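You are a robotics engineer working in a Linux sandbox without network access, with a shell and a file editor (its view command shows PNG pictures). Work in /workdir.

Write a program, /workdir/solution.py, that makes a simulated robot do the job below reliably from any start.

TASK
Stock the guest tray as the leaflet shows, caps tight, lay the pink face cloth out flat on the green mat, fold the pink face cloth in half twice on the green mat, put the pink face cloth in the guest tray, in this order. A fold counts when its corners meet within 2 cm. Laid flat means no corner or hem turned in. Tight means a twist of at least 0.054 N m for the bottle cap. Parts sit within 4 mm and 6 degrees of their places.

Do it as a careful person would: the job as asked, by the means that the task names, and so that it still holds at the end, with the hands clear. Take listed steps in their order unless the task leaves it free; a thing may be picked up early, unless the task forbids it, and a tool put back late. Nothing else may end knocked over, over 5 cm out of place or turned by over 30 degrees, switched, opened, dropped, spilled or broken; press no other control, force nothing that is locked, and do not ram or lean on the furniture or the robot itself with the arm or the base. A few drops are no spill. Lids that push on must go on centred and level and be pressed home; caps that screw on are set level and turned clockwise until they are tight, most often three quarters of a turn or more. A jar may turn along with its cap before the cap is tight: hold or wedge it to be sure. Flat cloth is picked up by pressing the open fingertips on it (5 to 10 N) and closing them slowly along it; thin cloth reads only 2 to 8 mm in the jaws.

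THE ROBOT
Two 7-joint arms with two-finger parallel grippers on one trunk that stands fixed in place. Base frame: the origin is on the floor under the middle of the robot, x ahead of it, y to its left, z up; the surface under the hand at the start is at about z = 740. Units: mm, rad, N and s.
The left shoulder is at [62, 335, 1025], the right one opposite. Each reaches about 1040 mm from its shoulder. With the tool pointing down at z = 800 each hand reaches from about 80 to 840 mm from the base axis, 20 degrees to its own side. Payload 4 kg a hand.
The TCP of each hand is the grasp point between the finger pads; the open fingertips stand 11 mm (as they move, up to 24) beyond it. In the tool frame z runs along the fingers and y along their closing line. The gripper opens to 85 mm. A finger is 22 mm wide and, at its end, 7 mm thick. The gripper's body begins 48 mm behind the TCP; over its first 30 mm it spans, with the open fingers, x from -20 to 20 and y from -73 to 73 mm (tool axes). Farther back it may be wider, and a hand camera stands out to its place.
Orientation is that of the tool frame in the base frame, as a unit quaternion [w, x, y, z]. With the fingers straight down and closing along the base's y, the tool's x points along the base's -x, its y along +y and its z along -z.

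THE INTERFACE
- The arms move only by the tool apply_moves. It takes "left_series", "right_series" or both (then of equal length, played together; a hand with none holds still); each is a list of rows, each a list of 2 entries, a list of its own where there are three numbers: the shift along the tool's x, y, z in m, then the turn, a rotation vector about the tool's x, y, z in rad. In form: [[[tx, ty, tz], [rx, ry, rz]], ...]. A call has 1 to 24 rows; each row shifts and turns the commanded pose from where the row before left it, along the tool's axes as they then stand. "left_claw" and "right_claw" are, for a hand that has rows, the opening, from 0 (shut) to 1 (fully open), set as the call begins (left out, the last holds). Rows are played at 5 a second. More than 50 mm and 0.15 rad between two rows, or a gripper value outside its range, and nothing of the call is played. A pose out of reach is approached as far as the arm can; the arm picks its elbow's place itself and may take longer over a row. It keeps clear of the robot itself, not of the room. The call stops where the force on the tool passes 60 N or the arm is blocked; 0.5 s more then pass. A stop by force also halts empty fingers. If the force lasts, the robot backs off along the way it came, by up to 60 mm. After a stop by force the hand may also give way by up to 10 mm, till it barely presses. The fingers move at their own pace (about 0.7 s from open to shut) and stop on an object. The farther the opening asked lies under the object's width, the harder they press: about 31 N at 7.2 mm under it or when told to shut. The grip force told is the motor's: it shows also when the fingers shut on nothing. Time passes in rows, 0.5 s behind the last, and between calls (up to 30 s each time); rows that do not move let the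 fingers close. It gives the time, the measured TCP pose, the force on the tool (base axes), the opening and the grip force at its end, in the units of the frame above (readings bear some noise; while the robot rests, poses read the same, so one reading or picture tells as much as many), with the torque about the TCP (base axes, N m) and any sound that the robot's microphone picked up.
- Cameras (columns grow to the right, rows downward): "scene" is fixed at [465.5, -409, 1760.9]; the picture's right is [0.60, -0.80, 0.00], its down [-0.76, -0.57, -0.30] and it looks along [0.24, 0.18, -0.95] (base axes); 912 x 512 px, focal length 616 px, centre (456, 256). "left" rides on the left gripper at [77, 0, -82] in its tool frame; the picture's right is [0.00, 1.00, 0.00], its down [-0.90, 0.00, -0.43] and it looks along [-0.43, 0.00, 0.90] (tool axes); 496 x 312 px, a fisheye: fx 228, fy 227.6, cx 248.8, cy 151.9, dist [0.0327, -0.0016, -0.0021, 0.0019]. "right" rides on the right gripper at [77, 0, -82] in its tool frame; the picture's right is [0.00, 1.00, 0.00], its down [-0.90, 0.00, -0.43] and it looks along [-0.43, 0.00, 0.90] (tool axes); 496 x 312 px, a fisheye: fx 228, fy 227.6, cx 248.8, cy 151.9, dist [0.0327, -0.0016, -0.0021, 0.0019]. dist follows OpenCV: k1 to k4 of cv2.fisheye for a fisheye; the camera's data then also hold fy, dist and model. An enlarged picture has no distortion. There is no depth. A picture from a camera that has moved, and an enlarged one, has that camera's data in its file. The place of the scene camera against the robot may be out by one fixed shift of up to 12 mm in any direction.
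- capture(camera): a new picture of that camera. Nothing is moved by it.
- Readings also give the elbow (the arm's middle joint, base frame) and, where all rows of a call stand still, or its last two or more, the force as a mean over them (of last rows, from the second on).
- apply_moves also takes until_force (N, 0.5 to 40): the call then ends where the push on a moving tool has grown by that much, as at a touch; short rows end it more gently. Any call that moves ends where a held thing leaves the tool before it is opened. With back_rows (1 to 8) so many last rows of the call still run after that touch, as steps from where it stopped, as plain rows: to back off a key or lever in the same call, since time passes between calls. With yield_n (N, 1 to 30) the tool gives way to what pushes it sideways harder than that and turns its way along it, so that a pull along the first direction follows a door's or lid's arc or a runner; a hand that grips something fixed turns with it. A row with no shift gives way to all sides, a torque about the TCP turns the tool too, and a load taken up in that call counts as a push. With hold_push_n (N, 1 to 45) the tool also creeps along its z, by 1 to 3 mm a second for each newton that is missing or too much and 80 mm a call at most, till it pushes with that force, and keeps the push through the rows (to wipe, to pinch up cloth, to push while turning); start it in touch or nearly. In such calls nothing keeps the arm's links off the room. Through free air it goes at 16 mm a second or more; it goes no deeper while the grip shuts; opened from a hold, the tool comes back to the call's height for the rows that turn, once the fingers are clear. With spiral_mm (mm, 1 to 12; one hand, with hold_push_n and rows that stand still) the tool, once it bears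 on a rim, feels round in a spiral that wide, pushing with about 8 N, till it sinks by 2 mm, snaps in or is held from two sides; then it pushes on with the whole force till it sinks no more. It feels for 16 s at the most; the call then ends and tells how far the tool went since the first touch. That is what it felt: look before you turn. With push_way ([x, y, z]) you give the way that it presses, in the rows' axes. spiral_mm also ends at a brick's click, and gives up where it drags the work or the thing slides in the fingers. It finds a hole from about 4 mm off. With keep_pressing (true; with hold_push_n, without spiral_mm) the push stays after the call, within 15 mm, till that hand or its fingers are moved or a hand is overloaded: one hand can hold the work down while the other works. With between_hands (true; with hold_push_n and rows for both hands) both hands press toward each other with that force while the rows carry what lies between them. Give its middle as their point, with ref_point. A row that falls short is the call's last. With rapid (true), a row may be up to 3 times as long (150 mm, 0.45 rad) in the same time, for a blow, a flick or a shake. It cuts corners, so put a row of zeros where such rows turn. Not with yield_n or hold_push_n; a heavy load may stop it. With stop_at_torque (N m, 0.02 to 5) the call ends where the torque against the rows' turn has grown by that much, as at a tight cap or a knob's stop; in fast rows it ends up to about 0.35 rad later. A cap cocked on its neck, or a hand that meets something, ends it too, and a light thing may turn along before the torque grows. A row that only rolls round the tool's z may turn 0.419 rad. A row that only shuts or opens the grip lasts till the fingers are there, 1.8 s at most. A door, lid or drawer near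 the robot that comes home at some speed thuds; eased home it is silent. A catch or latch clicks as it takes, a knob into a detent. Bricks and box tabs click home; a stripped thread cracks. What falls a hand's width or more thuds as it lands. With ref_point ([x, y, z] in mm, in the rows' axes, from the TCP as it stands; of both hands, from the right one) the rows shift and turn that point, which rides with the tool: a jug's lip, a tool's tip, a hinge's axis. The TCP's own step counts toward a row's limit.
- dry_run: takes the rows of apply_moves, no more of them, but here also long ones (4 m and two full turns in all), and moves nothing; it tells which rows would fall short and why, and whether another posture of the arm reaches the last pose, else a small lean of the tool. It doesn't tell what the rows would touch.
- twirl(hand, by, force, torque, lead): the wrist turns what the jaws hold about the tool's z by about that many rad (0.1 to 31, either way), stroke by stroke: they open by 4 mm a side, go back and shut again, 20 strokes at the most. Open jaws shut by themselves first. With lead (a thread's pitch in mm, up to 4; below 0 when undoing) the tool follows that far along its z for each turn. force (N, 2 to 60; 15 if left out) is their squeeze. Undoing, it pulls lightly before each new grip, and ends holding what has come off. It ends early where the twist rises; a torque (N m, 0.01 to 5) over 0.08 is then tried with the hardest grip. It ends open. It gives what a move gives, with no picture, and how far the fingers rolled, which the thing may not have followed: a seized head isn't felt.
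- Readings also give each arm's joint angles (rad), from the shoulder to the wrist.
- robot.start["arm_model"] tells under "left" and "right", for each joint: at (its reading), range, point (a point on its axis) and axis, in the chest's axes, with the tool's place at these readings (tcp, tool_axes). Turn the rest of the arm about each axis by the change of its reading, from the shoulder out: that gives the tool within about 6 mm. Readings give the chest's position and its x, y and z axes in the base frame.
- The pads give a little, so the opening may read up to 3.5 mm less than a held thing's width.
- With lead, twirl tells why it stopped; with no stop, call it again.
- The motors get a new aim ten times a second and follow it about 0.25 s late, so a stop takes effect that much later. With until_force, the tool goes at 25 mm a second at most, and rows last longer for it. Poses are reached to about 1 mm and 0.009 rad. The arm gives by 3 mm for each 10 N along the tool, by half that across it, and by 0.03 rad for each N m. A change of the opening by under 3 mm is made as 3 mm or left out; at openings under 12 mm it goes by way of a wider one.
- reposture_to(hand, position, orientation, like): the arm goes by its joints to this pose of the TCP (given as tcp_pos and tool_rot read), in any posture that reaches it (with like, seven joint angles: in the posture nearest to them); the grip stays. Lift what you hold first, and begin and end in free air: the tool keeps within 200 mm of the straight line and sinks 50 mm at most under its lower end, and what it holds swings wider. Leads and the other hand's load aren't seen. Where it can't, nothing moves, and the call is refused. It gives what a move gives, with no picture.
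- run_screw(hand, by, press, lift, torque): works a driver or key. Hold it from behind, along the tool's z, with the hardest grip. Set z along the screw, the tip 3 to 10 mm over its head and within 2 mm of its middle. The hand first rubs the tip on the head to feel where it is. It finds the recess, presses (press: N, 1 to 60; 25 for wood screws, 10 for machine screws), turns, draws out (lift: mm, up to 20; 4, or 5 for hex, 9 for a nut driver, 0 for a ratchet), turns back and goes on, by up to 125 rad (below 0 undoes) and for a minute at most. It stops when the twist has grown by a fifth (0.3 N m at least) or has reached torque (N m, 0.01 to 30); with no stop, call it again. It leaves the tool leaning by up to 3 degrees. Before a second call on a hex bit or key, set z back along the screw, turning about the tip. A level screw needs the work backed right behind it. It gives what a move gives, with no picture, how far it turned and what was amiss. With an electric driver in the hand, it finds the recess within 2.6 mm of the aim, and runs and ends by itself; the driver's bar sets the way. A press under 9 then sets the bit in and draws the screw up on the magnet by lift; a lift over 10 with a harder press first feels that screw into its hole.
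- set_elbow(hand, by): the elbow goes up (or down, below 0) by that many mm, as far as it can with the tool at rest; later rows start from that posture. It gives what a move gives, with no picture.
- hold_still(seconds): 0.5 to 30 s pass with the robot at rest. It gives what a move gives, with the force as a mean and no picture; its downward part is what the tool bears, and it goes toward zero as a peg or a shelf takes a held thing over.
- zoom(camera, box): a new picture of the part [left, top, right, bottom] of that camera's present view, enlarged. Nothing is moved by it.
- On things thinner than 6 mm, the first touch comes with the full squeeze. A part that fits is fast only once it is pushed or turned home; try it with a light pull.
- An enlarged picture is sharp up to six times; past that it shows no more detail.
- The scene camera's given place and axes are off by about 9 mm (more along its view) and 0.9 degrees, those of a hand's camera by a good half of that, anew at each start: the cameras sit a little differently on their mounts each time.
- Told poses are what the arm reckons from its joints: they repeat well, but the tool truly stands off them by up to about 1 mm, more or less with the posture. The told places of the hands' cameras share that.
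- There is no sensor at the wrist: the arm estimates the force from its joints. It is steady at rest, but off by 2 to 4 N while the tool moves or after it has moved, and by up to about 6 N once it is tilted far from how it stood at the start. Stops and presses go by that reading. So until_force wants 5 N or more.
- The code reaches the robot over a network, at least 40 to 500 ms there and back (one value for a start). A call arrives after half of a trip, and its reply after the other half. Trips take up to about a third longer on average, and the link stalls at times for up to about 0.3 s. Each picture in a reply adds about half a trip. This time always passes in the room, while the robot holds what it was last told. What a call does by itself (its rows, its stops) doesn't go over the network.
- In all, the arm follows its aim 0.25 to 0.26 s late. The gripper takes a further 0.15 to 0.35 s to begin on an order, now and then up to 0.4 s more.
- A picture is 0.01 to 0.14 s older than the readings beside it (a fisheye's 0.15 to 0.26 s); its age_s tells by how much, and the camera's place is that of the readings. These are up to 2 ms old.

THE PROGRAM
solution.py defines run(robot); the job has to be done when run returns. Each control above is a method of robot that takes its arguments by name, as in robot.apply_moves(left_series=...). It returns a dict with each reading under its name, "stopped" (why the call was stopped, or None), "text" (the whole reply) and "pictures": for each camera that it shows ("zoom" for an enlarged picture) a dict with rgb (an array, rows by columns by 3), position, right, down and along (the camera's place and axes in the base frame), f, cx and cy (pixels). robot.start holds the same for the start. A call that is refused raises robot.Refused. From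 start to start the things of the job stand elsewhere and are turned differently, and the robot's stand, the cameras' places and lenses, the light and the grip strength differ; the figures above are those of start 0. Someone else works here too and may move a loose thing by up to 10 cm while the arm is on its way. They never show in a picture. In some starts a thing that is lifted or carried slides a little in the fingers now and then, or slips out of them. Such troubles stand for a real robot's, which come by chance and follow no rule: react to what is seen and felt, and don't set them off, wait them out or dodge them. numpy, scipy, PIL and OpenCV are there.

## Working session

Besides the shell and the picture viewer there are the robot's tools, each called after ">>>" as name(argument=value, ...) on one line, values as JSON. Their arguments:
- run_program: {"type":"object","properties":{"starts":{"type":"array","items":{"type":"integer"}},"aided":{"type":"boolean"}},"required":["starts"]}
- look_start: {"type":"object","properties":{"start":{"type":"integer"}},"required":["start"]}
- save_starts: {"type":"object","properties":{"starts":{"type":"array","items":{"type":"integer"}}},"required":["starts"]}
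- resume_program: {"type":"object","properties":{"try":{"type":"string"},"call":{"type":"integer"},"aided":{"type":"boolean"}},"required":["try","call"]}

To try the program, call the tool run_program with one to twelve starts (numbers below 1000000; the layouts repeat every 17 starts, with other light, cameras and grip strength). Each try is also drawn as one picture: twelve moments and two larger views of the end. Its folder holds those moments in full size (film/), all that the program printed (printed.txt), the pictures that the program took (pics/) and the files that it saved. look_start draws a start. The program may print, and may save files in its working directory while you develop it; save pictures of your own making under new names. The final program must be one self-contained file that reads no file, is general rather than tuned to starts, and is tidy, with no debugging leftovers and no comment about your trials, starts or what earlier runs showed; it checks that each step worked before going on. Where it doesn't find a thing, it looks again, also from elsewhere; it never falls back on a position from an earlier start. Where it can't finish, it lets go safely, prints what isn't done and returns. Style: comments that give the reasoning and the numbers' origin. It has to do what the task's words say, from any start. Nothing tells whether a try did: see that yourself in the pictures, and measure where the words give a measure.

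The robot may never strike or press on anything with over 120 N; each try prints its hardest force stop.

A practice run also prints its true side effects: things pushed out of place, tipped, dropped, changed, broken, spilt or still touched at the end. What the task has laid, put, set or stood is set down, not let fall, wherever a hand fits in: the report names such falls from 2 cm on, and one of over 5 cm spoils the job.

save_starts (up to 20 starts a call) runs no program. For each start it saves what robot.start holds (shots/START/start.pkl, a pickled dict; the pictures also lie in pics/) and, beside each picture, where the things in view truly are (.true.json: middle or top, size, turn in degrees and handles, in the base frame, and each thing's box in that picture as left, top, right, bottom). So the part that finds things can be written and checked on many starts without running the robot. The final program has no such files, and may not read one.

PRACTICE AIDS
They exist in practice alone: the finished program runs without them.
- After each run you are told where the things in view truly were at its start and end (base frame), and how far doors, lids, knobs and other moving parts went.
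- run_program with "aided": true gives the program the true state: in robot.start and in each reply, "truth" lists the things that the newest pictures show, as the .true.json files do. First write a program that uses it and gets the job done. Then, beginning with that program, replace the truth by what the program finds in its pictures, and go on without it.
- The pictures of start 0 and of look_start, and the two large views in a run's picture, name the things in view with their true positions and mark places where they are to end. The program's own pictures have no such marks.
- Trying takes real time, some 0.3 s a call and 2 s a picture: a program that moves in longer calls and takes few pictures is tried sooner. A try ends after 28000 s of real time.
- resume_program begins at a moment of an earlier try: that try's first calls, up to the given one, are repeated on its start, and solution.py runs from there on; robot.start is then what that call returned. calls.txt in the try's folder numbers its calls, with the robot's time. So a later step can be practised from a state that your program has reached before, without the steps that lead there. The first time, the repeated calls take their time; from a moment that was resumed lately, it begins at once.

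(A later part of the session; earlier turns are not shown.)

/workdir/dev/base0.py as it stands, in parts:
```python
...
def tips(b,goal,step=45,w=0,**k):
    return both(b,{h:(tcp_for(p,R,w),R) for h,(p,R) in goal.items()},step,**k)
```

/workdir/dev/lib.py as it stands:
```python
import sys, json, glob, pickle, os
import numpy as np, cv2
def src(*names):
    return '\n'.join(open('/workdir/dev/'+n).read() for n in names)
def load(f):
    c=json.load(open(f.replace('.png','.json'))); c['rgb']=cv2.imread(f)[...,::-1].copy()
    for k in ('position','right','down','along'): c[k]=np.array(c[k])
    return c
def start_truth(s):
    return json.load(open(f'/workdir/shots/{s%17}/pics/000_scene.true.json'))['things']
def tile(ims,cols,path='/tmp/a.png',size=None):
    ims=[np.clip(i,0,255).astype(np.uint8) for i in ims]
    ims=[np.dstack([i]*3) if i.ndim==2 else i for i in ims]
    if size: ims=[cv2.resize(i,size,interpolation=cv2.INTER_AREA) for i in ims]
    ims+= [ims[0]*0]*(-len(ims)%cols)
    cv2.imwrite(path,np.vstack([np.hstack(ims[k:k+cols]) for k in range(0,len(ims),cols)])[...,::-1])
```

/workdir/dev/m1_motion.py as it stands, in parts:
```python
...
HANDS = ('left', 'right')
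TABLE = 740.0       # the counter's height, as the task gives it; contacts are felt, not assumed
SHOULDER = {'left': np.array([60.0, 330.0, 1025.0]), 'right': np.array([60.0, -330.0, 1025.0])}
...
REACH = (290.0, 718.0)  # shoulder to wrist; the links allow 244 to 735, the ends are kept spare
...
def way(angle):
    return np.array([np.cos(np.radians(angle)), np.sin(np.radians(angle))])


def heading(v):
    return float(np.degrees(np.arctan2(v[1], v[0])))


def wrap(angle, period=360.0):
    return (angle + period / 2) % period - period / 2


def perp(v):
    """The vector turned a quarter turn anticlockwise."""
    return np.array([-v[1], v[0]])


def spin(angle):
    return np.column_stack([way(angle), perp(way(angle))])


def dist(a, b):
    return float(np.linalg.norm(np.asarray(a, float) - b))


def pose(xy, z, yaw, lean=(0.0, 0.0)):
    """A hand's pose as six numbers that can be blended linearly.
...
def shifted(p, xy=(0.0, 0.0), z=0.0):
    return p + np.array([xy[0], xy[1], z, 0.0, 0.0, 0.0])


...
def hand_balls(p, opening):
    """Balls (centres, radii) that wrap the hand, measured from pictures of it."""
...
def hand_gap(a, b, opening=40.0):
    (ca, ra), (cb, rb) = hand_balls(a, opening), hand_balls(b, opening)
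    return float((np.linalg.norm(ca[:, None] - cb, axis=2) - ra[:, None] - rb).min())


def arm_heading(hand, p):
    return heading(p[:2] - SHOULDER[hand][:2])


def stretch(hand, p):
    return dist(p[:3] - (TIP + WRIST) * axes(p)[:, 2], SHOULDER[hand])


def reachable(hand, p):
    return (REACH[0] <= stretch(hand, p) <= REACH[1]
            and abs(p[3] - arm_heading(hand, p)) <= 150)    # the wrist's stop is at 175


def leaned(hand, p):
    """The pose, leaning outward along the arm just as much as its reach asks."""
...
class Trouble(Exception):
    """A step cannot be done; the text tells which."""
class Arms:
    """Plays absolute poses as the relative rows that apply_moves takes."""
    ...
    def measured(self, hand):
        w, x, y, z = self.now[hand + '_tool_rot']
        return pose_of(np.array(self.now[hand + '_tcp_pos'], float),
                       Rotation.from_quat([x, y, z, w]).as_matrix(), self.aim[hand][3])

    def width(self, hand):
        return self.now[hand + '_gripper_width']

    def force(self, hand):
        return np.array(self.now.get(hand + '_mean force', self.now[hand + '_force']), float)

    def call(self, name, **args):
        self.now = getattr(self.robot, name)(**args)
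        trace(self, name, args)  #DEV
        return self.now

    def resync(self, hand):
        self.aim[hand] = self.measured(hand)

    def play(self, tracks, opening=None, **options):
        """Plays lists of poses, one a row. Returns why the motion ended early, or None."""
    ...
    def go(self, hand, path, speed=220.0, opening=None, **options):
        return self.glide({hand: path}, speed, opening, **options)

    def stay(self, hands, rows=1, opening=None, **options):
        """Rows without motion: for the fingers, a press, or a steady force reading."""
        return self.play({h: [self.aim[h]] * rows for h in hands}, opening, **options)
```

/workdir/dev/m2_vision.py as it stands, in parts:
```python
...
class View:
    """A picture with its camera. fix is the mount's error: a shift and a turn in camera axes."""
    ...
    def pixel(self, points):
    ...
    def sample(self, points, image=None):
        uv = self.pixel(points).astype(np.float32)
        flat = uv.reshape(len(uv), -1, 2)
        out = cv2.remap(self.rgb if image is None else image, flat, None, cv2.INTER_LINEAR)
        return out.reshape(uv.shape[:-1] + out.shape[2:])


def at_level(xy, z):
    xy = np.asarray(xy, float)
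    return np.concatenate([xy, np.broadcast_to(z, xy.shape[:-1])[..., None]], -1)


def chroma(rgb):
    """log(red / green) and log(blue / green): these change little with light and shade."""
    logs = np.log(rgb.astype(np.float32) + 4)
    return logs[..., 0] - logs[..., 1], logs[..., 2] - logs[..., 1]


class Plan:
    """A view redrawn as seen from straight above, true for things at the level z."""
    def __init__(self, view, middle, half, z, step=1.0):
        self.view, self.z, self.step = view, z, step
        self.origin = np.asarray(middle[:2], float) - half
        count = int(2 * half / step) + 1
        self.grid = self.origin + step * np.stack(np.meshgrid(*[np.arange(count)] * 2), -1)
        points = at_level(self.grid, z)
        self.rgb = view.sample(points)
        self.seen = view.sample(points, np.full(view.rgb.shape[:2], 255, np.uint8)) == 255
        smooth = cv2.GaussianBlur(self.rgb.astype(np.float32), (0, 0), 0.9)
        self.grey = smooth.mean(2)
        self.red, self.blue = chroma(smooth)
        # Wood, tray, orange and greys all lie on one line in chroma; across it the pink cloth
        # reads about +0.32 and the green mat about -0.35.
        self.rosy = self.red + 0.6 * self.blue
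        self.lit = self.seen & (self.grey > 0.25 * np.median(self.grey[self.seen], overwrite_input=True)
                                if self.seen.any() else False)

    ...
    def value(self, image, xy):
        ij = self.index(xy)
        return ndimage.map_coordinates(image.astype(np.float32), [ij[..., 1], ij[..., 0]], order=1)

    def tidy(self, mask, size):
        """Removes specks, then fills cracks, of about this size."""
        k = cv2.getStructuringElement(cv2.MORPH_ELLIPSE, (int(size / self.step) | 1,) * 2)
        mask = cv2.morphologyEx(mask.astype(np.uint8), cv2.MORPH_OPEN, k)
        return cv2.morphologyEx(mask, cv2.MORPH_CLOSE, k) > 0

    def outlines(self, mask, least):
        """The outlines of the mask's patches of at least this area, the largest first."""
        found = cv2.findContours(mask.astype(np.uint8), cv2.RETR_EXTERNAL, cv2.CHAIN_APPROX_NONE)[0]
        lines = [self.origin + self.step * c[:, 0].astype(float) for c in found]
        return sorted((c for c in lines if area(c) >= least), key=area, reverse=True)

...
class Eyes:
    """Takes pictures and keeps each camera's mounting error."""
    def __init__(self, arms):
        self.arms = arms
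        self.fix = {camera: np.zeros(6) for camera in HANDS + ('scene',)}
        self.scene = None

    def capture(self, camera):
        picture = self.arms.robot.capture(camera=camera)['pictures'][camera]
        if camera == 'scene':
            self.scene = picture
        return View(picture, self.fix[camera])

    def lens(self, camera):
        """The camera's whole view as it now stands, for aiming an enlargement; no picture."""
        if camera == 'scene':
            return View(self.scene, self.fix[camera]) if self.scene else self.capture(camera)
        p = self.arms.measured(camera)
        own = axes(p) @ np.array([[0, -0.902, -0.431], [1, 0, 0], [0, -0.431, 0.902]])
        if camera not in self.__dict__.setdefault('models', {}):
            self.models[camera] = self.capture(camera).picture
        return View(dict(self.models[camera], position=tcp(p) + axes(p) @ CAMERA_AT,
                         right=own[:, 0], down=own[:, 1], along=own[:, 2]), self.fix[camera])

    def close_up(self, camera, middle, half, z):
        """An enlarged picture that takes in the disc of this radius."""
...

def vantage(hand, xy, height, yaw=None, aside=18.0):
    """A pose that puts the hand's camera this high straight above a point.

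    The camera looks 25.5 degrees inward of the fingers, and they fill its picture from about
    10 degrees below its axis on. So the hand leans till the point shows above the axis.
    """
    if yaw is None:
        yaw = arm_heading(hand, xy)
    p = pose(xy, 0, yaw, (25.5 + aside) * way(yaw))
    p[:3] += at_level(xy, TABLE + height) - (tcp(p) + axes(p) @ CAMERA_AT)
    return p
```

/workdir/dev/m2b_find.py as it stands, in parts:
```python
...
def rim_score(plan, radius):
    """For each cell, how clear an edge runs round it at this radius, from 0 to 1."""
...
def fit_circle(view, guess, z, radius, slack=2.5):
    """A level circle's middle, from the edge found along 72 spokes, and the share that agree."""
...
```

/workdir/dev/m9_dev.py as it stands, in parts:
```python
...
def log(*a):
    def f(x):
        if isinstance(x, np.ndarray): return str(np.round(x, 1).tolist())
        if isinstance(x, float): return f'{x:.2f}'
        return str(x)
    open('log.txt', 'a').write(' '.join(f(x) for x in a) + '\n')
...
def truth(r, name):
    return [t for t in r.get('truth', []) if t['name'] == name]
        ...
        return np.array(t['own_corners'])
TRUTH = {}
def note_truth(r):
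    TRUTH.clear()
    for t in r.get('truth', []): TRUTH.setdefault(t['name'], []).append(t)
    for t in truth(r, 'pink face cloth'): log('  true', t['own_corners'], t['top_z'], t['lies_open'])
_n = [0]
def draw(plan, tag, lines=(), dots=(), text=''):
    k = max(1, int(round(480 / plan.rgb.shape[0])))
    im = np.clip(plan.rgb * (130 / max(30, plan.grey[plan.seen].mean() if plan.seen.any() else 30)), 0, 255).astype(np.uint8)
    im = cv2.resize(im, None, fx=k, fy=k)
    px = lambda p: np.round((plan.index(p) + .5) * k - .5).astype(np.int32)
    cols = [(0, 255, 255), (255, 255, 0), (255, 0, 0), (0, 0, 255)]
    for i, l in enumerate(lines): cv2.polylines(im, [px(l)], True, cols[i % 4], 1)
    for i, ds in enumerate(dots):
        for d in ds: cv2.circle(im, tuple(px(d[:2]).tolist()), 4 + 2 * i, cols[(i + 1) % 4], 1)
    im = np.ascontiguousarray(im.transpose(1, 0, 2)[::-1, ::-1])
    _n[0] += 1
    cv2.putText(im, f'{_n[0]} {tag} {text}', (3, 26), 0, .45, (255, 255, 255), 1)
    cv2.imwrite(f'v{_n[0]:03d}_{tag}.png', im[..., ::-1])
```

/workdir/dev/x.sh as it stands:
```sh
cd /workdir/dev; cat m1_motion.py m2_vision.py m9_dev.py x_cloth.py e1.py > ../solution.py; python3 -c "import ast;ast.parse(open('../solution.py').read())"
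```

```bash
cd /workdir/dev; cat >> m2b_find.py <<'E'


# ---------------------------------------------------------------- the tray and its parts

# The tray as measured in pictures of it; its x points away from the end with the wells.
TRAY_HALF = np.array([130.0, 93.0])
RIM, BLOCK, FLOOR = TABLE + 20, TABLE + 15, TABLE + 5   # rim's top, wells' top, every bottom
INSIDE = np.array([34.0, 0.0])                          # middle of the open part, 178 by 172
# The leaflet's plan: orange shampoo in the small end well, blue lotion next, soap in the big one.
WELLS = {'shampoo': ((-92.0, 59.0), 15.6), 'lotion': ((-92.0, 7.0), 15.6), 'soap': ((-92.0, -53.0), 22.8)}
# Each part: its diameter and height, and the radius of the disc on its top by which it is found
# (a bottle's white seal, the soap's green label).
PARTS = {'shampoo': (30.0, 70.0, 6.7), 'lotion': (30.0, 70.0, 6.7),
         'soap': (44.0, 24.0, 12.7), 'cap': (23.0, 17.0, 10.9)}


class Tray:
    def __init__(self, middle, yaw):
        self.middle, self.yaw = np.asarray(middle, float), float(yaw)

    def at(self, local):
        return self.middle + np.asarray(local, float) @ spin(self.yaw).T

    def local(self, xy):
        return (np.asarray(xy, float) - self.middle) @ spin(self.yaw)

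    def well(self, kind):
        return self.at(WELLS[kind][0])

    def corners(self):
        return self.at(TRAY_HALF * [(1, 1), (-1, 1), (-1, -1), (1, -1)])

    def outside(self, xy):
        """The distance beyond the rim; below zero within it."""
        over = np.abs(self.local(xy)) - TRAY_HALF
        return np.linalg.norm(np.maximum(over, 0), axis=-1) + np.minimum(over.max(-1), 0)


def find_tray(view, around, half=420.0):
    """The tray's outline, good to a few mm but not yet which end is which, and its score."""
    plan = Plan(view, around, half, RIM - 4, 4.0)
    ground = plan.lit & (np.abs(plan.rosy) < 0.13)
    if ground.sum() < 2000:
        return None, 0.0
    # The tray is about 0.4 warmer than the counter, which fills most of any wide picture; the
    # yellow shirt is warmer still. What is hidden counts neither way.
    warm = plan.warm - np.median(plan.warm[ground & (plan.warm > np.percentile(plan.warm[ground], 30))])
    vote = np.where(plan.lit, np.where((warm > 0.15) & (plan.rosy < 0.13) & (plan.rosy > -0.2), 1.0, -1.0), 0.0)
    vote = np.pad(vote.astype(np.float32), 48)
    cells = 4.0 * np.stack(np.meshgrid(*[np.arange(-48, 49)] * 2), -1)
    best = (0.0, None)
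    for yaw in range(0, 180, 3):
        beyond = Tray((0, 0), yaw).outside(cells)
        inner, outer = beyond < 0, (beyond >= 0) & (beyond < 24)
        stencil = (inner / inner.sum() - outer / outer.sum()).astype(np.float32) / 2
        score = cv2.matchTemplate(vote, stencil, cv2.TM_CCORR)
        if score.max() > best[0]:
            best = (float(score.max()), Tray(plan.grid[np.unravel_index(score.argmax(), score.shape)], yaw))
    return best[1], best[0]


def fit_rim(view, tray):
    """Snaps the tray's outline to where its colour ends. Returns it and the share that agree."""
    spots, normals = [], []
    for axis, side in ((0, 1), (0, -1), (1, 1), (1, -1)):
        normal = side * np.eye(2)[axis]
        for t in np.linspace(-0.9, 0.9, 30):
            spots.append((normal + t * np.eye(2)[1 - axis]) * TRAY_HALF)
            normals.append(normal)
    spots, normals = np.array(spots), np.array(normals)
    for reach in (12.0, 4.0):
        out = normals @ spin(tray.yaw).T
        # A side that faces the camera ends at its foot, any other at its top.
        level = np.where(((view.place[:2] - tray.at(spots)) * out).sum(1) > 0, TABLE, RIM - 1)
        steps = np.arange(-reach - 3, reach + 3.01, 0.25)
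        line = tray.at(spots)[:, None] + out[:, None] * steps[:, None]
        strip = view.sample(at_level(line, level[:, None])).astype(np.float32)
        red, blue = chroma(cv2.GaussianBlur(strip, (0, 0), 4, sigmaY=0.6))
        drop = -np.gradient(red - blue, 0.25, axis=1)[:, 12:-12]
        found = line[np.arange(len(line)), 12 + drop.argmax(1)]
        weight = np.clip(drop.max(1) / 0.05, 0, 1)
        fit = least_squares(lambda t: ((Tray(t[:2], t[2]).local(found) - spots) * normals).sum(1) * weight,
                            [*tray.middle, tray.yaw], loss='cauchy', f_scale=1.0)
        tray = Tray(fit.x[:2], fit.x[2])
    return tray, float(np.mean((np.abs(fit.fun) < 2.5) & (weight > 0.5)))


def find_circle(view, guess, z, radius, within):
    """The clearest circle of this size near the guess, or None."""
    plan = Plan(view, guess, radius + within + 3, z, 0.5)
    score = rim_score(plan, radius) * (np.linalg.norm(plan.grid - guess, axis=2) <= within)
    if score.max() < 0.5:
        return None
    best = ndimage.gaussian_filter(score, 1.5)
    middle, agree = fit_circle(view, plan.grid[np.unravel_index(best.argmax(), best.shape)], z, radius)
    return middle if agree > 0.5 else None


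def find_parts(view, kind, around, half, z=None):
    """Where parts of this kind stand upright, the clearest first."""
    _, height, radius = PARTS[kind]
    z = FLOOR + height if z is None else z
    plan = Plan(view, around, half, z, 0.5 if half < 60 else 0.8)
    score = ndimage.gaussian_filter(rim_score(plan, radius), 0.6 / plan.step)
    peaks = (score == ndimage.maximum_filter(score, int(radius / plan.step))) & (score > 0.6)
    spokes = way(np.arange(0, 360, 10)).T
    found = []
    for guess in plan.grid[peaks][np.argsort(-score[peaks])][:40]:
        (red, blue, grey), (red_out, blue_out, grey_out) = (
            [plan.value(channel, guess + r * spokes) for channel in (plan.red, plan.blue, plan.grey)]
            for r in (0.75 * radius, radius + 3))
        red, blue, grey = np.median(red), np.median(blue), np.median(grey)
        plain = abs(red) < 0.2 and abs(blue) < 0.27
        if kind == 'lotion':
            fits = plain and np.mean((red_out < red - 0.2) & (blue_out > blue + 0.12)) > 0.35
        elif kind == 'shampoo':
            fits = plain and np.mean((red_out > red + 0.35) & (blue_out < blue - 0.75)) > 0.35
        elif kind == 'soap':
            fits = np.mean((red_out > red + 0.12) & (blue_out > blue + 0.1) & (grey_out > 1.3 * grey)) > 0.7
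        else:
            fits = plain and grey < 1.0 * np.median(plan.grey[plan.seen]) and red - blue < 0.22
        if fits:
            middle, agree = fit_circle(view, guess, z, radius)
            if agree > 0.6 and all(dist(middle, other) > 2 * radius for other in found):
                found.append(middle)
    return found


def border(points, facing, spread):
    """The straight side of a patch that faces about this way, as (normal, offset)."""
    sides = []
    for angle in np.arange(facing - spread, facing + spread + 0.1, 0.5):
        reach = points @ way(angle)
        offset = np.percentile(reach, 99.8)
        sides.append((np.sum(reach > offset - 8), angle, offset))
    _, angle, offset = max(sides)
    return way(angle), offset
E
python3 - <<'E'
s=open('m2_vision.py').read()
s=s.replace("""        self.rosy = self.red + 0.6 * self.blue
""","""        self.rosy = self.red + 0.6 * self.blue
        self.warm = self.red - self.blue    # along that line: greys 0, wood 0.3, the tray 0.75
""")
open('m2_vision.py','w').write(s)
E
cat > /tmp/v.py <<'E'
import sys,time; sys.path.insert(0,'/workdir/dev')
from lib import *
exec(src('m1_motion.py','m2_vision.py','m2b_find.py'))
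for s in range(17):
    st=pickle.load(open(f'/workdir/shots/{s}/start.pkl','rb'))
    t=[t for t in start_truth(s) if t['name']=='guest tray'][0]
    out=[]
    for cam in ('right','left','scene'):
        v=View(st['pictures'][cam],np.zeros(6)); tr,sc=find_tray(v,np.array([520,-330]))
        out.append(f"{cam[0]} {sc:.2f} "+(f"{dist(tr.middle,t['centre'][:2]):.0f} {wrap(tr.yaw-t['yaw'],180):.0f}" if tr else ''))
    print(s,' | '.join(out))
for s in (0,11,22):
    t=[t for t in start_truth(s) if t['name']=='guest tray'][0]; T=Tray(t['centre'][:2],t['yaw'])
    for f in sorted(glob.glob(f'/workdir/runs/020_start{s}/pics/*zoom.png'))[:4]:
        v=View(load(f),np.zeros(6)); t0=time.time()
        tr,q=fit_rim(v,Tray(T.middle+4,T.yaw+2))
        print(s,(tr.middle-T.middle).round(1),round(tr.yaw-T.yaw,1),round(q,2),{k:[T.local(p).round().astype(int).tolist() for p in find_parts(v,k,T.middle,170)] for k in PARTS},round(time.time()-t0,1))
E
python3 /tmp/v.py
```

```text
0 r 0.74 3 2 | l 0.65 3 2 | s 0.79 27 -1
1 r 0.77 9 0 | l 0.64 4 0 | s 0.55 35 -90
2 r 0.73 5 0 | l 0.72 10 0 | s 0.67 16 0
3 r 0.71 6 0 | l 0.66 14 0 | s 0.54 56 -90
4 r 0.73 8 0 | l 0.58 3 0 | s 0.55 34 75
5 r 0.79 4 -1 | l 0.70 14 -1 | s 0.65 0 -1
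6 r 0.82 8 -1 | l 0.63 8 -1 | s 0.82 26 -1
7 r 0.63 17 -1 | l 0.81 8 -1 | s 0.59 30 -10
8 r 0.72 3 -1 | l 0.62 17 -1 | s 0.71 11 -1
9 r 0.69 5 0 | l 0.79 13 0 | s 0.58 65 -90
10 r 0.64 3 1 | l 0.64 4 1 | s 0.85 11 1
11 r 0.86 9 2 | l 0.73 41 -1 | s 0.59 7 2
12 r 0.74 1 0 | l 0.65 5 0 | s 0.54 49 -90
13 r 0.86 4 1 | l 0.54 47 -89 | s 0.75 23 -2
14 r 0.80 2 -1 | l 0.83 2 -1 | s 0.54 11 -1
15 r 0.78 3 1 | l 0.65 12 1 | s 0.50 56 -89
16 r 0.85 4 0 | l 0.61 13 -3 | s 0.55 87 -72
0 [-0.6 -1.6] 0.7 0.97 {'shampoo': [[81, 47]], 'lotion': [[-18, 46]], 'soap': [[77, -41]], 'cap': [[26, 0], [-22, -50]]} 1.4
0 [ 1.7 -0.3] 0.3 0.84 {'shampoo': [[82, 46]], 'lotion': [[-16, 45]], 'soap': [[79, -41]], 'cap': [[29, -1], [-19, -51]]} 1.4
0 [0.4 3.4] 0.3 0.83 {'shampoo': [[85, 48]], 'lotion': [[-14, 48]], 'soap': [[81, -39]], 'cap': [[31, 1], [-17, -49], [-24, 71]]} 1.4
0 [-3.3  1.2] 0.4 0.99 {'shampoo': [[83, 50]], 'lotion': [[-18, 49]], 'soap': [[78, -37]], 'cap': [[28, 4], [-20, -46]]} 1.4
11 [-8.2 -1.8] 0.8 0.66 {'shampoo': [[81, 54]], 'lotion': [[-15, 53]], 'soap': [[78, -31]], 'cap': [[28, 9], [-18, -40]]} 1.4
11 [-0.8 -5.8] 0.6 0.42 {'shampoo': [[70, 48]], 'lotion': [[-24, 46]], 'soap': [[68, -37]], 'cap': [[-26, -47], [19, 3]]} 1.4
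11 [3.6 4.4] 0.7 0.51 {'shampoo': [[79, 38]], 'lotion': [[-17, 38]], 'soap': [[76, -46]], 'cap': [[-20, -56], [26, -7]]} 1.4
11 [-7.9  8.3] 0.9 0.51 {'shampoo': [[87, 44]], 'lotion': [[-8, 43]], 'soap': [[84, -39]], 'cap': [[-10, -49], [35, 0]]} 1.5
22 [ 0.7 -5.8] 0.5 0.51 {'shampoo': [[80, 42]], 'lotion': [[-14, 41]], 'soap': [[78, -41]], 'cap': [[-17, -51], [29, -2]]} 1.4
22 [3.2 3.9] 0.7 0.5 {'shampoo': [[80, 44]], 'lotion': [[-14, 43]], 'soap': [[76, -39]], 'cap': [[28, -1], [-17, -49]]} 1.4
22 [0.7 5. ] 0.9 0.56 {'shampoo': [[78, 44]], 'lotion': [[-17, 43]], 'soap': [[75, -41]], 'cap': [[-20, -50], [26, -2]]} 1.5
22 [-3.5  6.6] 2.8 0.38 {'shampoo': [], 'lotion': [[-17, 41]], 'soap': [[76, -42]], 'cap': [[26, -3], [-19, -51]]} 1.4
```

```bash
cd /workdir/dev; python3 - <<'E'
s=open('m2b_find.py').read()
s=s.replace("""            fits = plain and grey < 1.0 * np.median(plan.grey[plan.seen]) and red - blue < 0.22
""","""            bottle = (blue_out > blue + 0.12) | (red_out > red + 0.45)
            fits = (plain and grey < np.median(plan.grey[plan.seen]) and red - blue < 0.22
                    and (z > RIM + 20 or bottle.mean() < 0.3))
""")
open('m2b_find.py','w').write(s)
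E
cat > m3_room.py <<'E'


# ---------------------------------------------------------------- the room

class Room:
    """What stands round the work, and how far a hand keeps from it."""

    def __init__(self):
        self.wall = None        # (normal into the side wall, offset)
        self.brink = None       # the same for the counter's near edge
        self.leaflet = None     # (normal into it, offset, how far its foot reaches to the right)
        self.mat = None         # four (normal, offset): far, left, near and right side
        self.tray = None
        self.standing = {}      # name: (xy, radius, top)

    def read_counter(self, view):
        """Finds the side wall and the near edge as the borders of the counter's wood."""
        plan = Plan(view, self.tray.middle, 420.0, TABLE, 3.0)
        beyond = self.tray.outside(plan.grid)
        plain = plan.lit & (np.abs(plan.rosy) < 0.13)
        wood = np.percentile(plan.warm[plain & (beyond > 15) & (beyond < 80)], 65)
        # Walls and floor are some 0.3 less warm than the wood.
        counter = plan.tidy(plain & (cv2.blur(plan.warm, (3, 3)) > wood - 0.13), 15)
        labels = ndimage.label(counter)[0]
        points = plan.grid[labels == np.bincount(labels[counter]).argmax()]
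        self.wall, self.brink = border(points, -90, 15), border(points, 180, 15)
        draw(plan, 'counter', [[n * o + perp(n) * k for k in (-1500, 1500)] for n, o in (self.wall, self.brink)] + [self.tray.corners()])  #DEV

    def read_mat(self, view, around):
        """Finds the mat's sides and the leaflet's foot. Tells whether a mat was there."""
        plan = Plan(view, around, 380.0, TABLE, 2.0)
        patches = plan.outlines(plan.tidy(plan.green(), 9), 30000)
        if not patches:
            return False
        # The left side is the one that nothing covers; the others are square to it.
        rim = patches[0]
        turn = heading(border(rim, 90, 30)[0])
        self.mat = [border(rim, turn + quarter, 0) for quarter in (-90, 0, 90, 180)]
        middle = self.mat_middle()
        ahead, aside = np.moveaxis((plan.grid - middle) @ spin(turn - 90), -1, 0)
        green = plan.green()
        # Paper is 0.3 less warm than wood and 0.1 warmer than the mat, without its green.
        white = plan.tidy(plan.lit & ~green & (plan.rosy > -0.13) & (plan.rosy < 0.13)
                          & (plan.warm < np.median(plan.warm[green]) + 0.26)
                          & (plan.grey > 1.2 * np.median(plan.grey[green])) & (ahead > 60), 7)
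        labels = ndimage.label(white)[0]
        before = white & (np.abs(aside) < 200) & (ahead < 330)
        self.leaflet = None
        if before.sum() > 500:
            sheet = labels == np.bincount(labels[before]).argmax()
            normal, offset = border(plan.grid[sheet & before], turn + 90, 30)
            foot = plan.grid[sheet & (plan.grid @ normal > offset - 10)]
            self.leaflet = (-normal, -offset, np.max(foot @ perp(normal)))
        draw(plan, 'mat', [[n * o + perp(n) * k for k in (-1500, 1500)] for n, o in self.mat] + ([[self.leaflet[0] * self.leaflet[1] - perp(self.leaflet[0]) * (self.leaflet[2] - k) for k in (0, 400)]] if self.leaflet else []))  #DEV
        return True

    def mat_middle(self):
        return sum(normal * offset for normal, offset in self.mat) / 2

    def gaps(self, centres, radii, but=()):
        """The free room round each ball."""
        free = np.full(len(radii), 500.0)
        xy, z = centres[:, :2], centres[:, 2]
        if self.wall:
            free = np.minimum(free, self.wall[1] - xy @ self.wall[0])
        if self.leaflet:
            # A panel 300 long that leans back by 28 degrees; 24 is on the safe side.
            normal, offset, end = self.leaflet
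            side = np.column_stack([xy @ normal - offset, z - TABLE])
            up = np.clip(side @ way(66), 0, 300)
            over = np.maximum(-xy @ perp(normal) - end, 0)
            behind = (side @ way(-24) > 0) & (over == 0) & (z < TABLE + 280)
            away = np.hypot(np.linalg.norm(side - up[:, None] * way(66), axis=1), over)
            free = np.minimum(free, np.where(behind, -away, away))
        for name, (place, radius, top) in self.standing.items():
            if name not in but:
                beside = np.linalg.norm(xy - place, axis=1) - radius
                free = np.minimum(free, np.hypot(np.maximum(beside, 0), np.maximum(z - top, 0)))
        return free - radii

    def hand_gaps(self, p, opening, but=()):
        centres, radii = hand_balls(p, opening)
        free = self.gaps(centres, radii, but)
        # The fingers may go down to the counter; the rest of the hand stays over the tray's rim.
        return np.where(radii > 20, np.minimum(free, centres[:, 2] - radii - RIM), free)

    def clearance(self, p, opening=40.0, but=()):
        return float(self.hand_gaps(p, opening, but).min())


class Worker:
    """The robot at the counter: looks about and moves its hands clear of the room."""

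    OVER = TABLE + 125      # fingertips travel above the capped bottles, which end near 83

    def __init__(self, robot):
        self.arms = Arms(robot)
        self.eyes = Eyes(self.arms)
        self.room = Room()

    def mind_elbow(self):
        """The arm lets its elbow drift, by up to 120 mm in one move, and does not know the wall."""
        if self.room.wall:
            normal, offset = self.room.wall
            if offset - normal @ self.arms.now['right_elbow'][:2] < 200:
                self.arms.call('set_elbow', hand='right', by=100)

    def route(self, hand, goal, opening, but=()):
        """Waypoints to the goal: up, across and down, by way of the open middle if need be."""
        here = self.arms.aim[hand]
        if dist(here[:2], goal[:2]) < 15 and abs(here[3] - goal[3]) < 10:
            return [goal]
        first, last = (leaned(hand, shifted(p, z=max(0.0, self.OVER - p[2]))) for p in (here, goal))
        side = SHOULDER[hand][1] * 0.8 + (self.room.tray.middle[1] + 400 if hand == 'right' else 0) / 2
        hub = [pose((470.0, side), self.OVER + 60, p[3]) for p in (here, goal)]
        other = self.arms.aim['left' if hand == 'right' else 'right']
        choices = []
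        for way_round in ([], [(hub[0] + hub[1]) / 2], hub):
            knots = [first, *way_round, last]
            least = min(min(self.room.clearance(p, opening, but), hand_gap(p, other, opening) - 10)
                        for a, b in zip(knots[:-1], knots[1:]) for p in np.linspace(a, b, 12)[1:-1])
            choices.append((min(least, 15.0), -len(way_round), knots + [goal]))
            if least >= 15:
                break
        return max(choices, key=lambda c: c[:2])[2]

    def travel(self, hand, goal, opening=None, speed=260.0, but=()):
        wide = max(self.arms.width(hand), opening or 0.0)
        for _ in range(2):
            self.mind_elbow()
            cut = self.arms.go(hand, self.route(hand, goal, wide, but), speed, opening)
            if not cut or dist(self.arms.measured(hand)[:3], goal[:3]) < 8:
                return self.mind_elbow()
            self.arms.call('set_elbow', hand=hand, by=150)
        raise Trouble(f'the {hand} hand did not get through ({cut})')

    def settle(self, hand, goal):
        """Takes out the last millimetre by which a move misses its aim."""
        for _ in range(3):
            self.arms.resync(hand)
            if dist(self.arms.aim[hand][:3], goal[:3]) < 0.35:
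                break
            self.arms.play({hand: [goal, goal]})

    def park(self, hand):
        """Takes a hand to its own side, out of the other's way and out of its pictures."""
        xy = (330.0, 290.0) if hand == 'left' else (330.0, self.room.mat_middle()[1] - 270)
        self.travel(hand, pose(xy, TABLE + 230, arm_heading(hand, xy)))

    def stance(self, wishes, opening, level=False):
        """Leans the hands from the wished poses as far as reach and room ask. None if in vain.

        With level, the line between each hand's fingertips has to keep its slope.
        """
        hands = list(wishes)

        def leaning(x):
            return {h: wishes[h] + np.append(np.zeros(4), spin(wishes[h][3]) @ x[2 * i:2 * i + 2])
                    for i, h in enumerate(hands)}

        def lacks(poses):
            parts = [np.array([stretch(h, p) - REACH[1], REACH[0] - stretch(h, p)]) for h, p in poses.items()]
            parts += [14 - self.room.hand_gaps(p, opening) for p in poses.values()]
            if len(hands) == 2:
                parts.append([32 - hand_gap(*poses.values(), opening)])
            return np.maximum(np.concatenate(parts), 0)

        weights = np.tile([0.1, 1.2 if level else 0.1], len(hands))
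        x = least_squares(lambda x: np.append(lacks(leaning(x)), weights * x), np.zeros(len(weights)),
                          diff_step=None, x_scale=10.0, ftol=1e-2, max_nfev=25).x
        poses = leaning(x)
        if lacks(poses).max() > 6 or np.abs(x).max() > 42 or (level and np.abs(x[1::2]).max() > 4):
            return None
        return poses

    def yaws(self, hand, xy, line, period=180.0):
        """The yaws along this line that the wrist can take here, the easiest first."""
        ahead = arm_heading(hand, xy)
        options = [ahead + wrap(line - ahead, period) + k * period for k in range(-12, 13)]
        return sorted((y for y in options if abs(y - ahead) <= 150), key=lambda y: abs(y - ahead))

    def look_down(self, xy, half, z=TABLE, height=450.0, turn=0.0):
        """An enlarged picture from straight above, by the right hand, with the fingers shut."""
        for extra in (0, 20, -20, 40, -40, 60, -60):
            p = vantage('right', xy, height, arm_heading('right', xy) + turn + extra)
            if reachable('right', p) and self.room.clearance(p, 0.0) > 20:
                break
        else:
            p = leaned('right', pose(xy - 150 * way(arm_heading('right', xy)), TABLE + height - 100,
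                                     arm_heading('right', xy)))
        self.travel('right', p, opening=0)
        self.arms.stay(['right'])       # pictures are a quarter second older than the readings
        return self.eyes.close_up('right', xy, half, z) if half else self.eyes.capture('right')

    def over_tray(self, yaw, height, half=170.0, aside=(0.0, 0.0)):
        """An enlarged picture of the tray; with the hand upright the camera sees below its tips."""
        xy = self.room.tray.middle + aside
        p = pose(xy, TABLE + height, yaw)
        p[:2] -= self.room.wall[0] * max(0.0, 25 - self.room.clearance(p, 85.0))
        self.travel('right', p, opening=85)
        self.arms.stay(['right'])
        return self.eyes.close_up('right', xy, half, RIM)

    def survey(self):
        """Finds the tray, the wall, the mat and the leaflet, and calibrates the right camera."""
        work = np.array([520.0, -300.0])    # the middle of what the right hand reaches
        self.arms.stay(HANDS, opening=85)
        views = [self.eyes.capture('right')]
        for spot in (None, (450.0, -300.0), (450.0, -100.0), (600.0, -250.0)):
            if spot:
                self.arms.go('right', leaned('right', pose(spot, TABLE + 330, self.arms.aim['right'][3])))
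                views.append(self.eyes.capture('right'))
            self.room.tray, score = find_tray(views[-1], work)
            if score > 0.5:
                self.room.read_counter(views[-1])
                self.park('left')
                if self.calibrate():
                    break
        else:
            raise Trouble('the tray is not to be seen')
        self.over_tray(arm_heading('right', self.room.tray.middle), 300)
        self.room.read_counter(self.eyes.capture('right'))
        for spot in ((620.0, -140.0), (620.0, 0.0), (620.0, -280.0)):
            view = self.look_down(np.array(spot), None, height=470.0)
            if self.room.read_mat(view, np.array(spot)):
                return
        raise Trouble('the green mat is not to be seen')

    def calibrate(self):
        """Fixes the camera's mount from the parts' top discs and the wells, seen from four sides.

        An error of the mount turns with the hand and the things do not, which tells them apart.
        """
        room, ahead = self.room, arm_heading('right', self.room.tray.middle)
        views = [self.over_tray(ahead + turn, height)
                 for turn, height in ((-150, 220), (-75, 160), (15, 220), (105, 160))]
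        sightings, marks = [], []       # (view, mark, pixel) and each mark's (x, y, level)
        for i, view in enumerate(views):
            for kind in PARTS:
                level = FLOOR + PARTS[kind][1]
                for xy in find_parts(view, kind, room.tray.middle, 170.0):
                    known = [k for k, m in enumerate(marks) if m[2] == level and dist(m[:2], xy) < 30]
                    if not known:
                        marks.append([*xy, level])
                    sightings.append((i, known[0] if known else len(marks) - 1, view.pixel([*xy, level])))
        levels = np.array(marks)[:, 2] if marks else []

        def misses(x):
            cameras = [View(view.picture, x[:6]) for view in views]
            spots = x[6:].reshape(-1, 2)
            # The mount is within about 6 mm and half a degree; sightings are good to 0.25 mm.
            return np.concatenate([cameras[i].ground(pixel, levels[k]) - spots[k] for i, k, pixel in sightings]
                                  + [x[:3] / 24, x[3:6] / 2])

        if len(sightings) < 9:
            return False
        fit = least_squares(misses, np.append(np.zeros(6), np.array(marks)[:, :2]), loss='soft_l1', f_scale=0.3)
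        fit = least_squares(misses, fit.x, loss='cauchy', f_scale=0.3)
        self.eyes.fix['right'] = fit.x[:6]
        log('fix', np.round(fit.x[:6] * 10), len(sightings), float(np.median(np.abs(fit.fun))))  #DEV
        return any(self.place_tray(View(view.picture, fit.x[:6]), True) for view in views[::-1])

    def place_tray(self, view, by_wells=False):
        """Brings the tray's pose up to date from a close picture. Tells whether that worked."""
        old = self.room.tray
        tray, agree = fit_rim(view, old)
        if agree < 0.6:
            tray, score = find_tray(view, old.middle, 260.0)
            if score < 0.45:
                return False
            tray, agree = fit_rim(view, Tray(tray.middle, old.yaw + wrap(tray.yaw - old.yaw, 180)))
            if agree < 0.5:
                return False
        if by_wells:
            # The wells tell which end is which.
            ends = [Tray(tray.middle, tray.yaw + turn) for turn in (0, 180)]
            counts = [sum(find_circle(view, end.well(kind), BLOCK, WELLS[kind][1], 4.0) is not None
                          for kind in WELLS) for end in ends]
            if max(counts) < 2 or counts[0] == counts[1]:
                return False
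            tray = ends[int(np.argmax(counts))]
        self.room.tray = tray
        log('tray', tray.middle, tray.yaw, agree, [(t['centre'], t['yaw']) for t in TRUTH.get('guest tray', [])])  #DEV
        return True
E
python3 - <<'E'
s=open('m2_vision.py').read()
s=s.replace("def vantage(hand, xy, height, yaw=None, aside=18.0):","def vantage(hand, xy, height, yaw, aside=13.0):")
s=s.replace("""    if yaw is None:
        yaw = arm_heading(hand, xy)
""","")
s=s.replace("""        self.scene = None

    def capture(self, camera):
        picture = self.arms.robot.capture(camera=camera)['pictures'][camera]
        if camera == 'scene':
            self.scene = picture
        return View(picture, self.fix[camera])
""","""        self.models = {}

    def capture(self, camera):
        reply = self.arms.robot.capture(camera=camera)
        note_truth(reply)  #DEV
        self.models[camera] = reply['pictures'][camera]
        return View(self.models[camera], self.fix[camera])
""")
s=s.replace("""        if camera == 'scene':
            return View(self.scene, self.fix[camera]) if self.scene else self.capture(camera)
        p =""","""        if camera not in self.models:
            return self.capture(camera)
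        p =""")
s=s.replace("""        if camera not in self.__dict__.setdefault('models', {}):
            self.models[camera] = self.capture(camera).picture
""","")
s=s.replace("for camera in HANDS + ('scene',)}","for camera in HANDS}")
open('m2_vision.py','w').write(s)
s=open('m9_dev.py').read()
s=s.replace("for i, l in enumerate(lines): cv2.polylines(im, [px(l)]","for i, l in enumerate(lines): cv2.polylines(im, [px(np.array(l))]")
s=s.replace("    for t in truth(r, 'pink face cloth'): log('  true'","    for t in truth(r, 'pink face cloth') if CLOTH else []: log('  true'").replace("TRUTH = {}","TRUTH = {}\nCLOTH = []")
open('m9_dev.py','w').write(s)
E
cat > e1.py <<'E'
def run(robot):
    w=Worker(robot); a=w.arms; e=w.eyes; room=w.room; h='right'
    w.survey()
    log('room',room.wall,room.brink,room.leaflet,[o for n,o in room.mat])
    def overview():
        v=w.over_tray(arm_heading(h,room.tray.middle),180); w.place_tray(v)
        P={k:find_parts(v,k,room.tray.middle,170) for k in PARTS}
        log({k:[room.tray.local(p).round(1).tolist() for p in P[k]] for k in P})
        return P
    def hover(xy,top,yaw,radius,opening,level=None):
        w.travel(h,pose(xy-25*way(yaw),max(top+30,825),yaw),opening=opening); a.stay([h])
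        v=e.close_up(h,xy,radius+16,top)
        m=find_circle(v,xy,top,radius,6); log(' hover',None if m is None else m-xy)
        return m
    yaw=w.yaws(h,room.tray.middle,room.tray.yaw+90)[0]
    P=overview()
    for kind,off in (('lotion',0),('shampoo',2.0)):
        D,H,r=PARTS[kind]
        well=hover(room.tray.well(kind),BLOCK,yaw,WELLS[kind][1],D+16)
        xy=hover(P[kind][0],FLOOR+H,yaw,r,D+16)
        g=pose(xy,FLOOR+27,yaw)
        a.go(h,shifted(g,z=50)); a.go(h,g,100); w.settle(h,g)
        a.stay([h],1,opening=0); log('grip',a.width(h),a.force(h))
        e.close_up(h,xy,50,790)
        t=pose(well+off*way(yaw),g[2]+14,yaw)
        a.go(h,[shifted(g,z=25),shifted(t,z=11),t],120); w.settle(h,t)
        e.close_up(h,well,50,760)
        cut=a.go(h,shifted(t,z=-16),10,until_force=5); log('down',cut,a.measured(h)-shifted(t,z=-14),a.force(h))
        if a.measured(h)[2]>g[2]+4:
            a.stay([h],3,hold_push_n=8,spiral_mm=4); log('spiral',a.measured(h)-shifted(t,z=-14),a.force(h))
        a.stay([h],1,opening=D+10); a.go(h,shifted(a.aim[h],z=60),120)
    P=overview()
    for i,kind in enumerate(('lotion','shampoo')):
        neck=hover(P[kind][0],FLOOR+70,yaw,6.7,38)
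        xy=hover(P['cap'][i],FLOOR+17,yaw,10.9,38)
        g=pose(xy,FLOOR+4,yaw)
        a.go(h,shifted(g,z=50)); a.go(h,g,100); w.settle(h,g)
        a.stay([h],1,opening=0); log('grip',a.width(h),a.force(h))
        t=pose(neck,g[2]+74,yaw if i==0 else yaw+100)
        a.go(h,[shifted(g,z=85),shifted(t,z=11),t],150); w.settle(h,t)
        e.close_up(h,neck,40,815)
        cut=a.go(h,shifted(t,z=-18),10,until_force=5); log('down',cut,a.measured(h)-t,a.force(h))
        if i==0:
            r=a.call('twirl',hand=h,by=9.0,force=15,torque=0.075,lead=2.5); a.resync(h); log('twirl',a.measured(h)-t,a.width(h))
            open('text.txt','a').write(r['text'])
        else:
            for k in range(6):
                r=a.call('apply_moves',right_series=[[[0,0,0],[0,0,.175]]]*4,hold_push_n=15,stop_at_torque=0.09); a.aim[h][3]-=40; a.resync(h)
                log('turn',a.measured(h)-t,a.force(h),r[h+'_torque'])
                e.close_up(h,neck,40,800)
                if r['stopped']: break
            a.stay([h],1,opening=34)
        a.go(h,shifted(a.aim[h],z=50),120)
        e.close_up(h,neck,50,800)
    kind='soap'; D,H,r=PARTS[kind]
    well=hover(room.tray.well(kind),BLOCK,yaw,WELLS[kind][1],D+14)
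    xy=hover(P[kind][0],FLOOR+H,yaw,r,D+14)
    g=pose(xy,FLOOR+10,yaw)
    a.go(h,shifted(g,z=50)); a.go(h,g,100); w.settle(h,g)
    a.stay([h],1,opening=0); log('grip',a.width(h),a.force(h))
    t=pose(well,g[2]+14,yaw)
    a.go(h,[shifted(g,z=25),shifted(t,z=11),t],120); w.settle(h,t)
    cut=a.go(h,shifted(t,z=-16),10,until_force=5); log('down',cut,a.measured(h)-shifted(t,z=-14),a.force(h))
    a.stay([h],1,opening=D+10); a.go(h,shifted(a.aim[h],z=60),120)
    overview()
    log(json.dumps({k:[{q:t[q] for q in t if q not in('box','size','name')} for t in v] for k,v in TRUTH.items() if 'bottle' in k or 'soap' in k or k=='guest tray'}))
import json
E
echo 'cd /workdir/dev; cat m1_motion.py m2_vision.py m2b_find.py m3_room.py m9_dev.py e1.py > ../solution.py; python3 -c "exec(open(\"../solution.py\").read())" && echo built' > x.sh; bash x.sh
sed -i "s/        xy = (330.0, 290.0) if hand == 'left' else (330.0, self.room.mat_middle()\[1\] - 270)/        xy = (330.0, 290.0) if hand == 'left' else (330.0, self.room.mat_middle()[1] - 270)/" m3_room.py
```

```text
built
```

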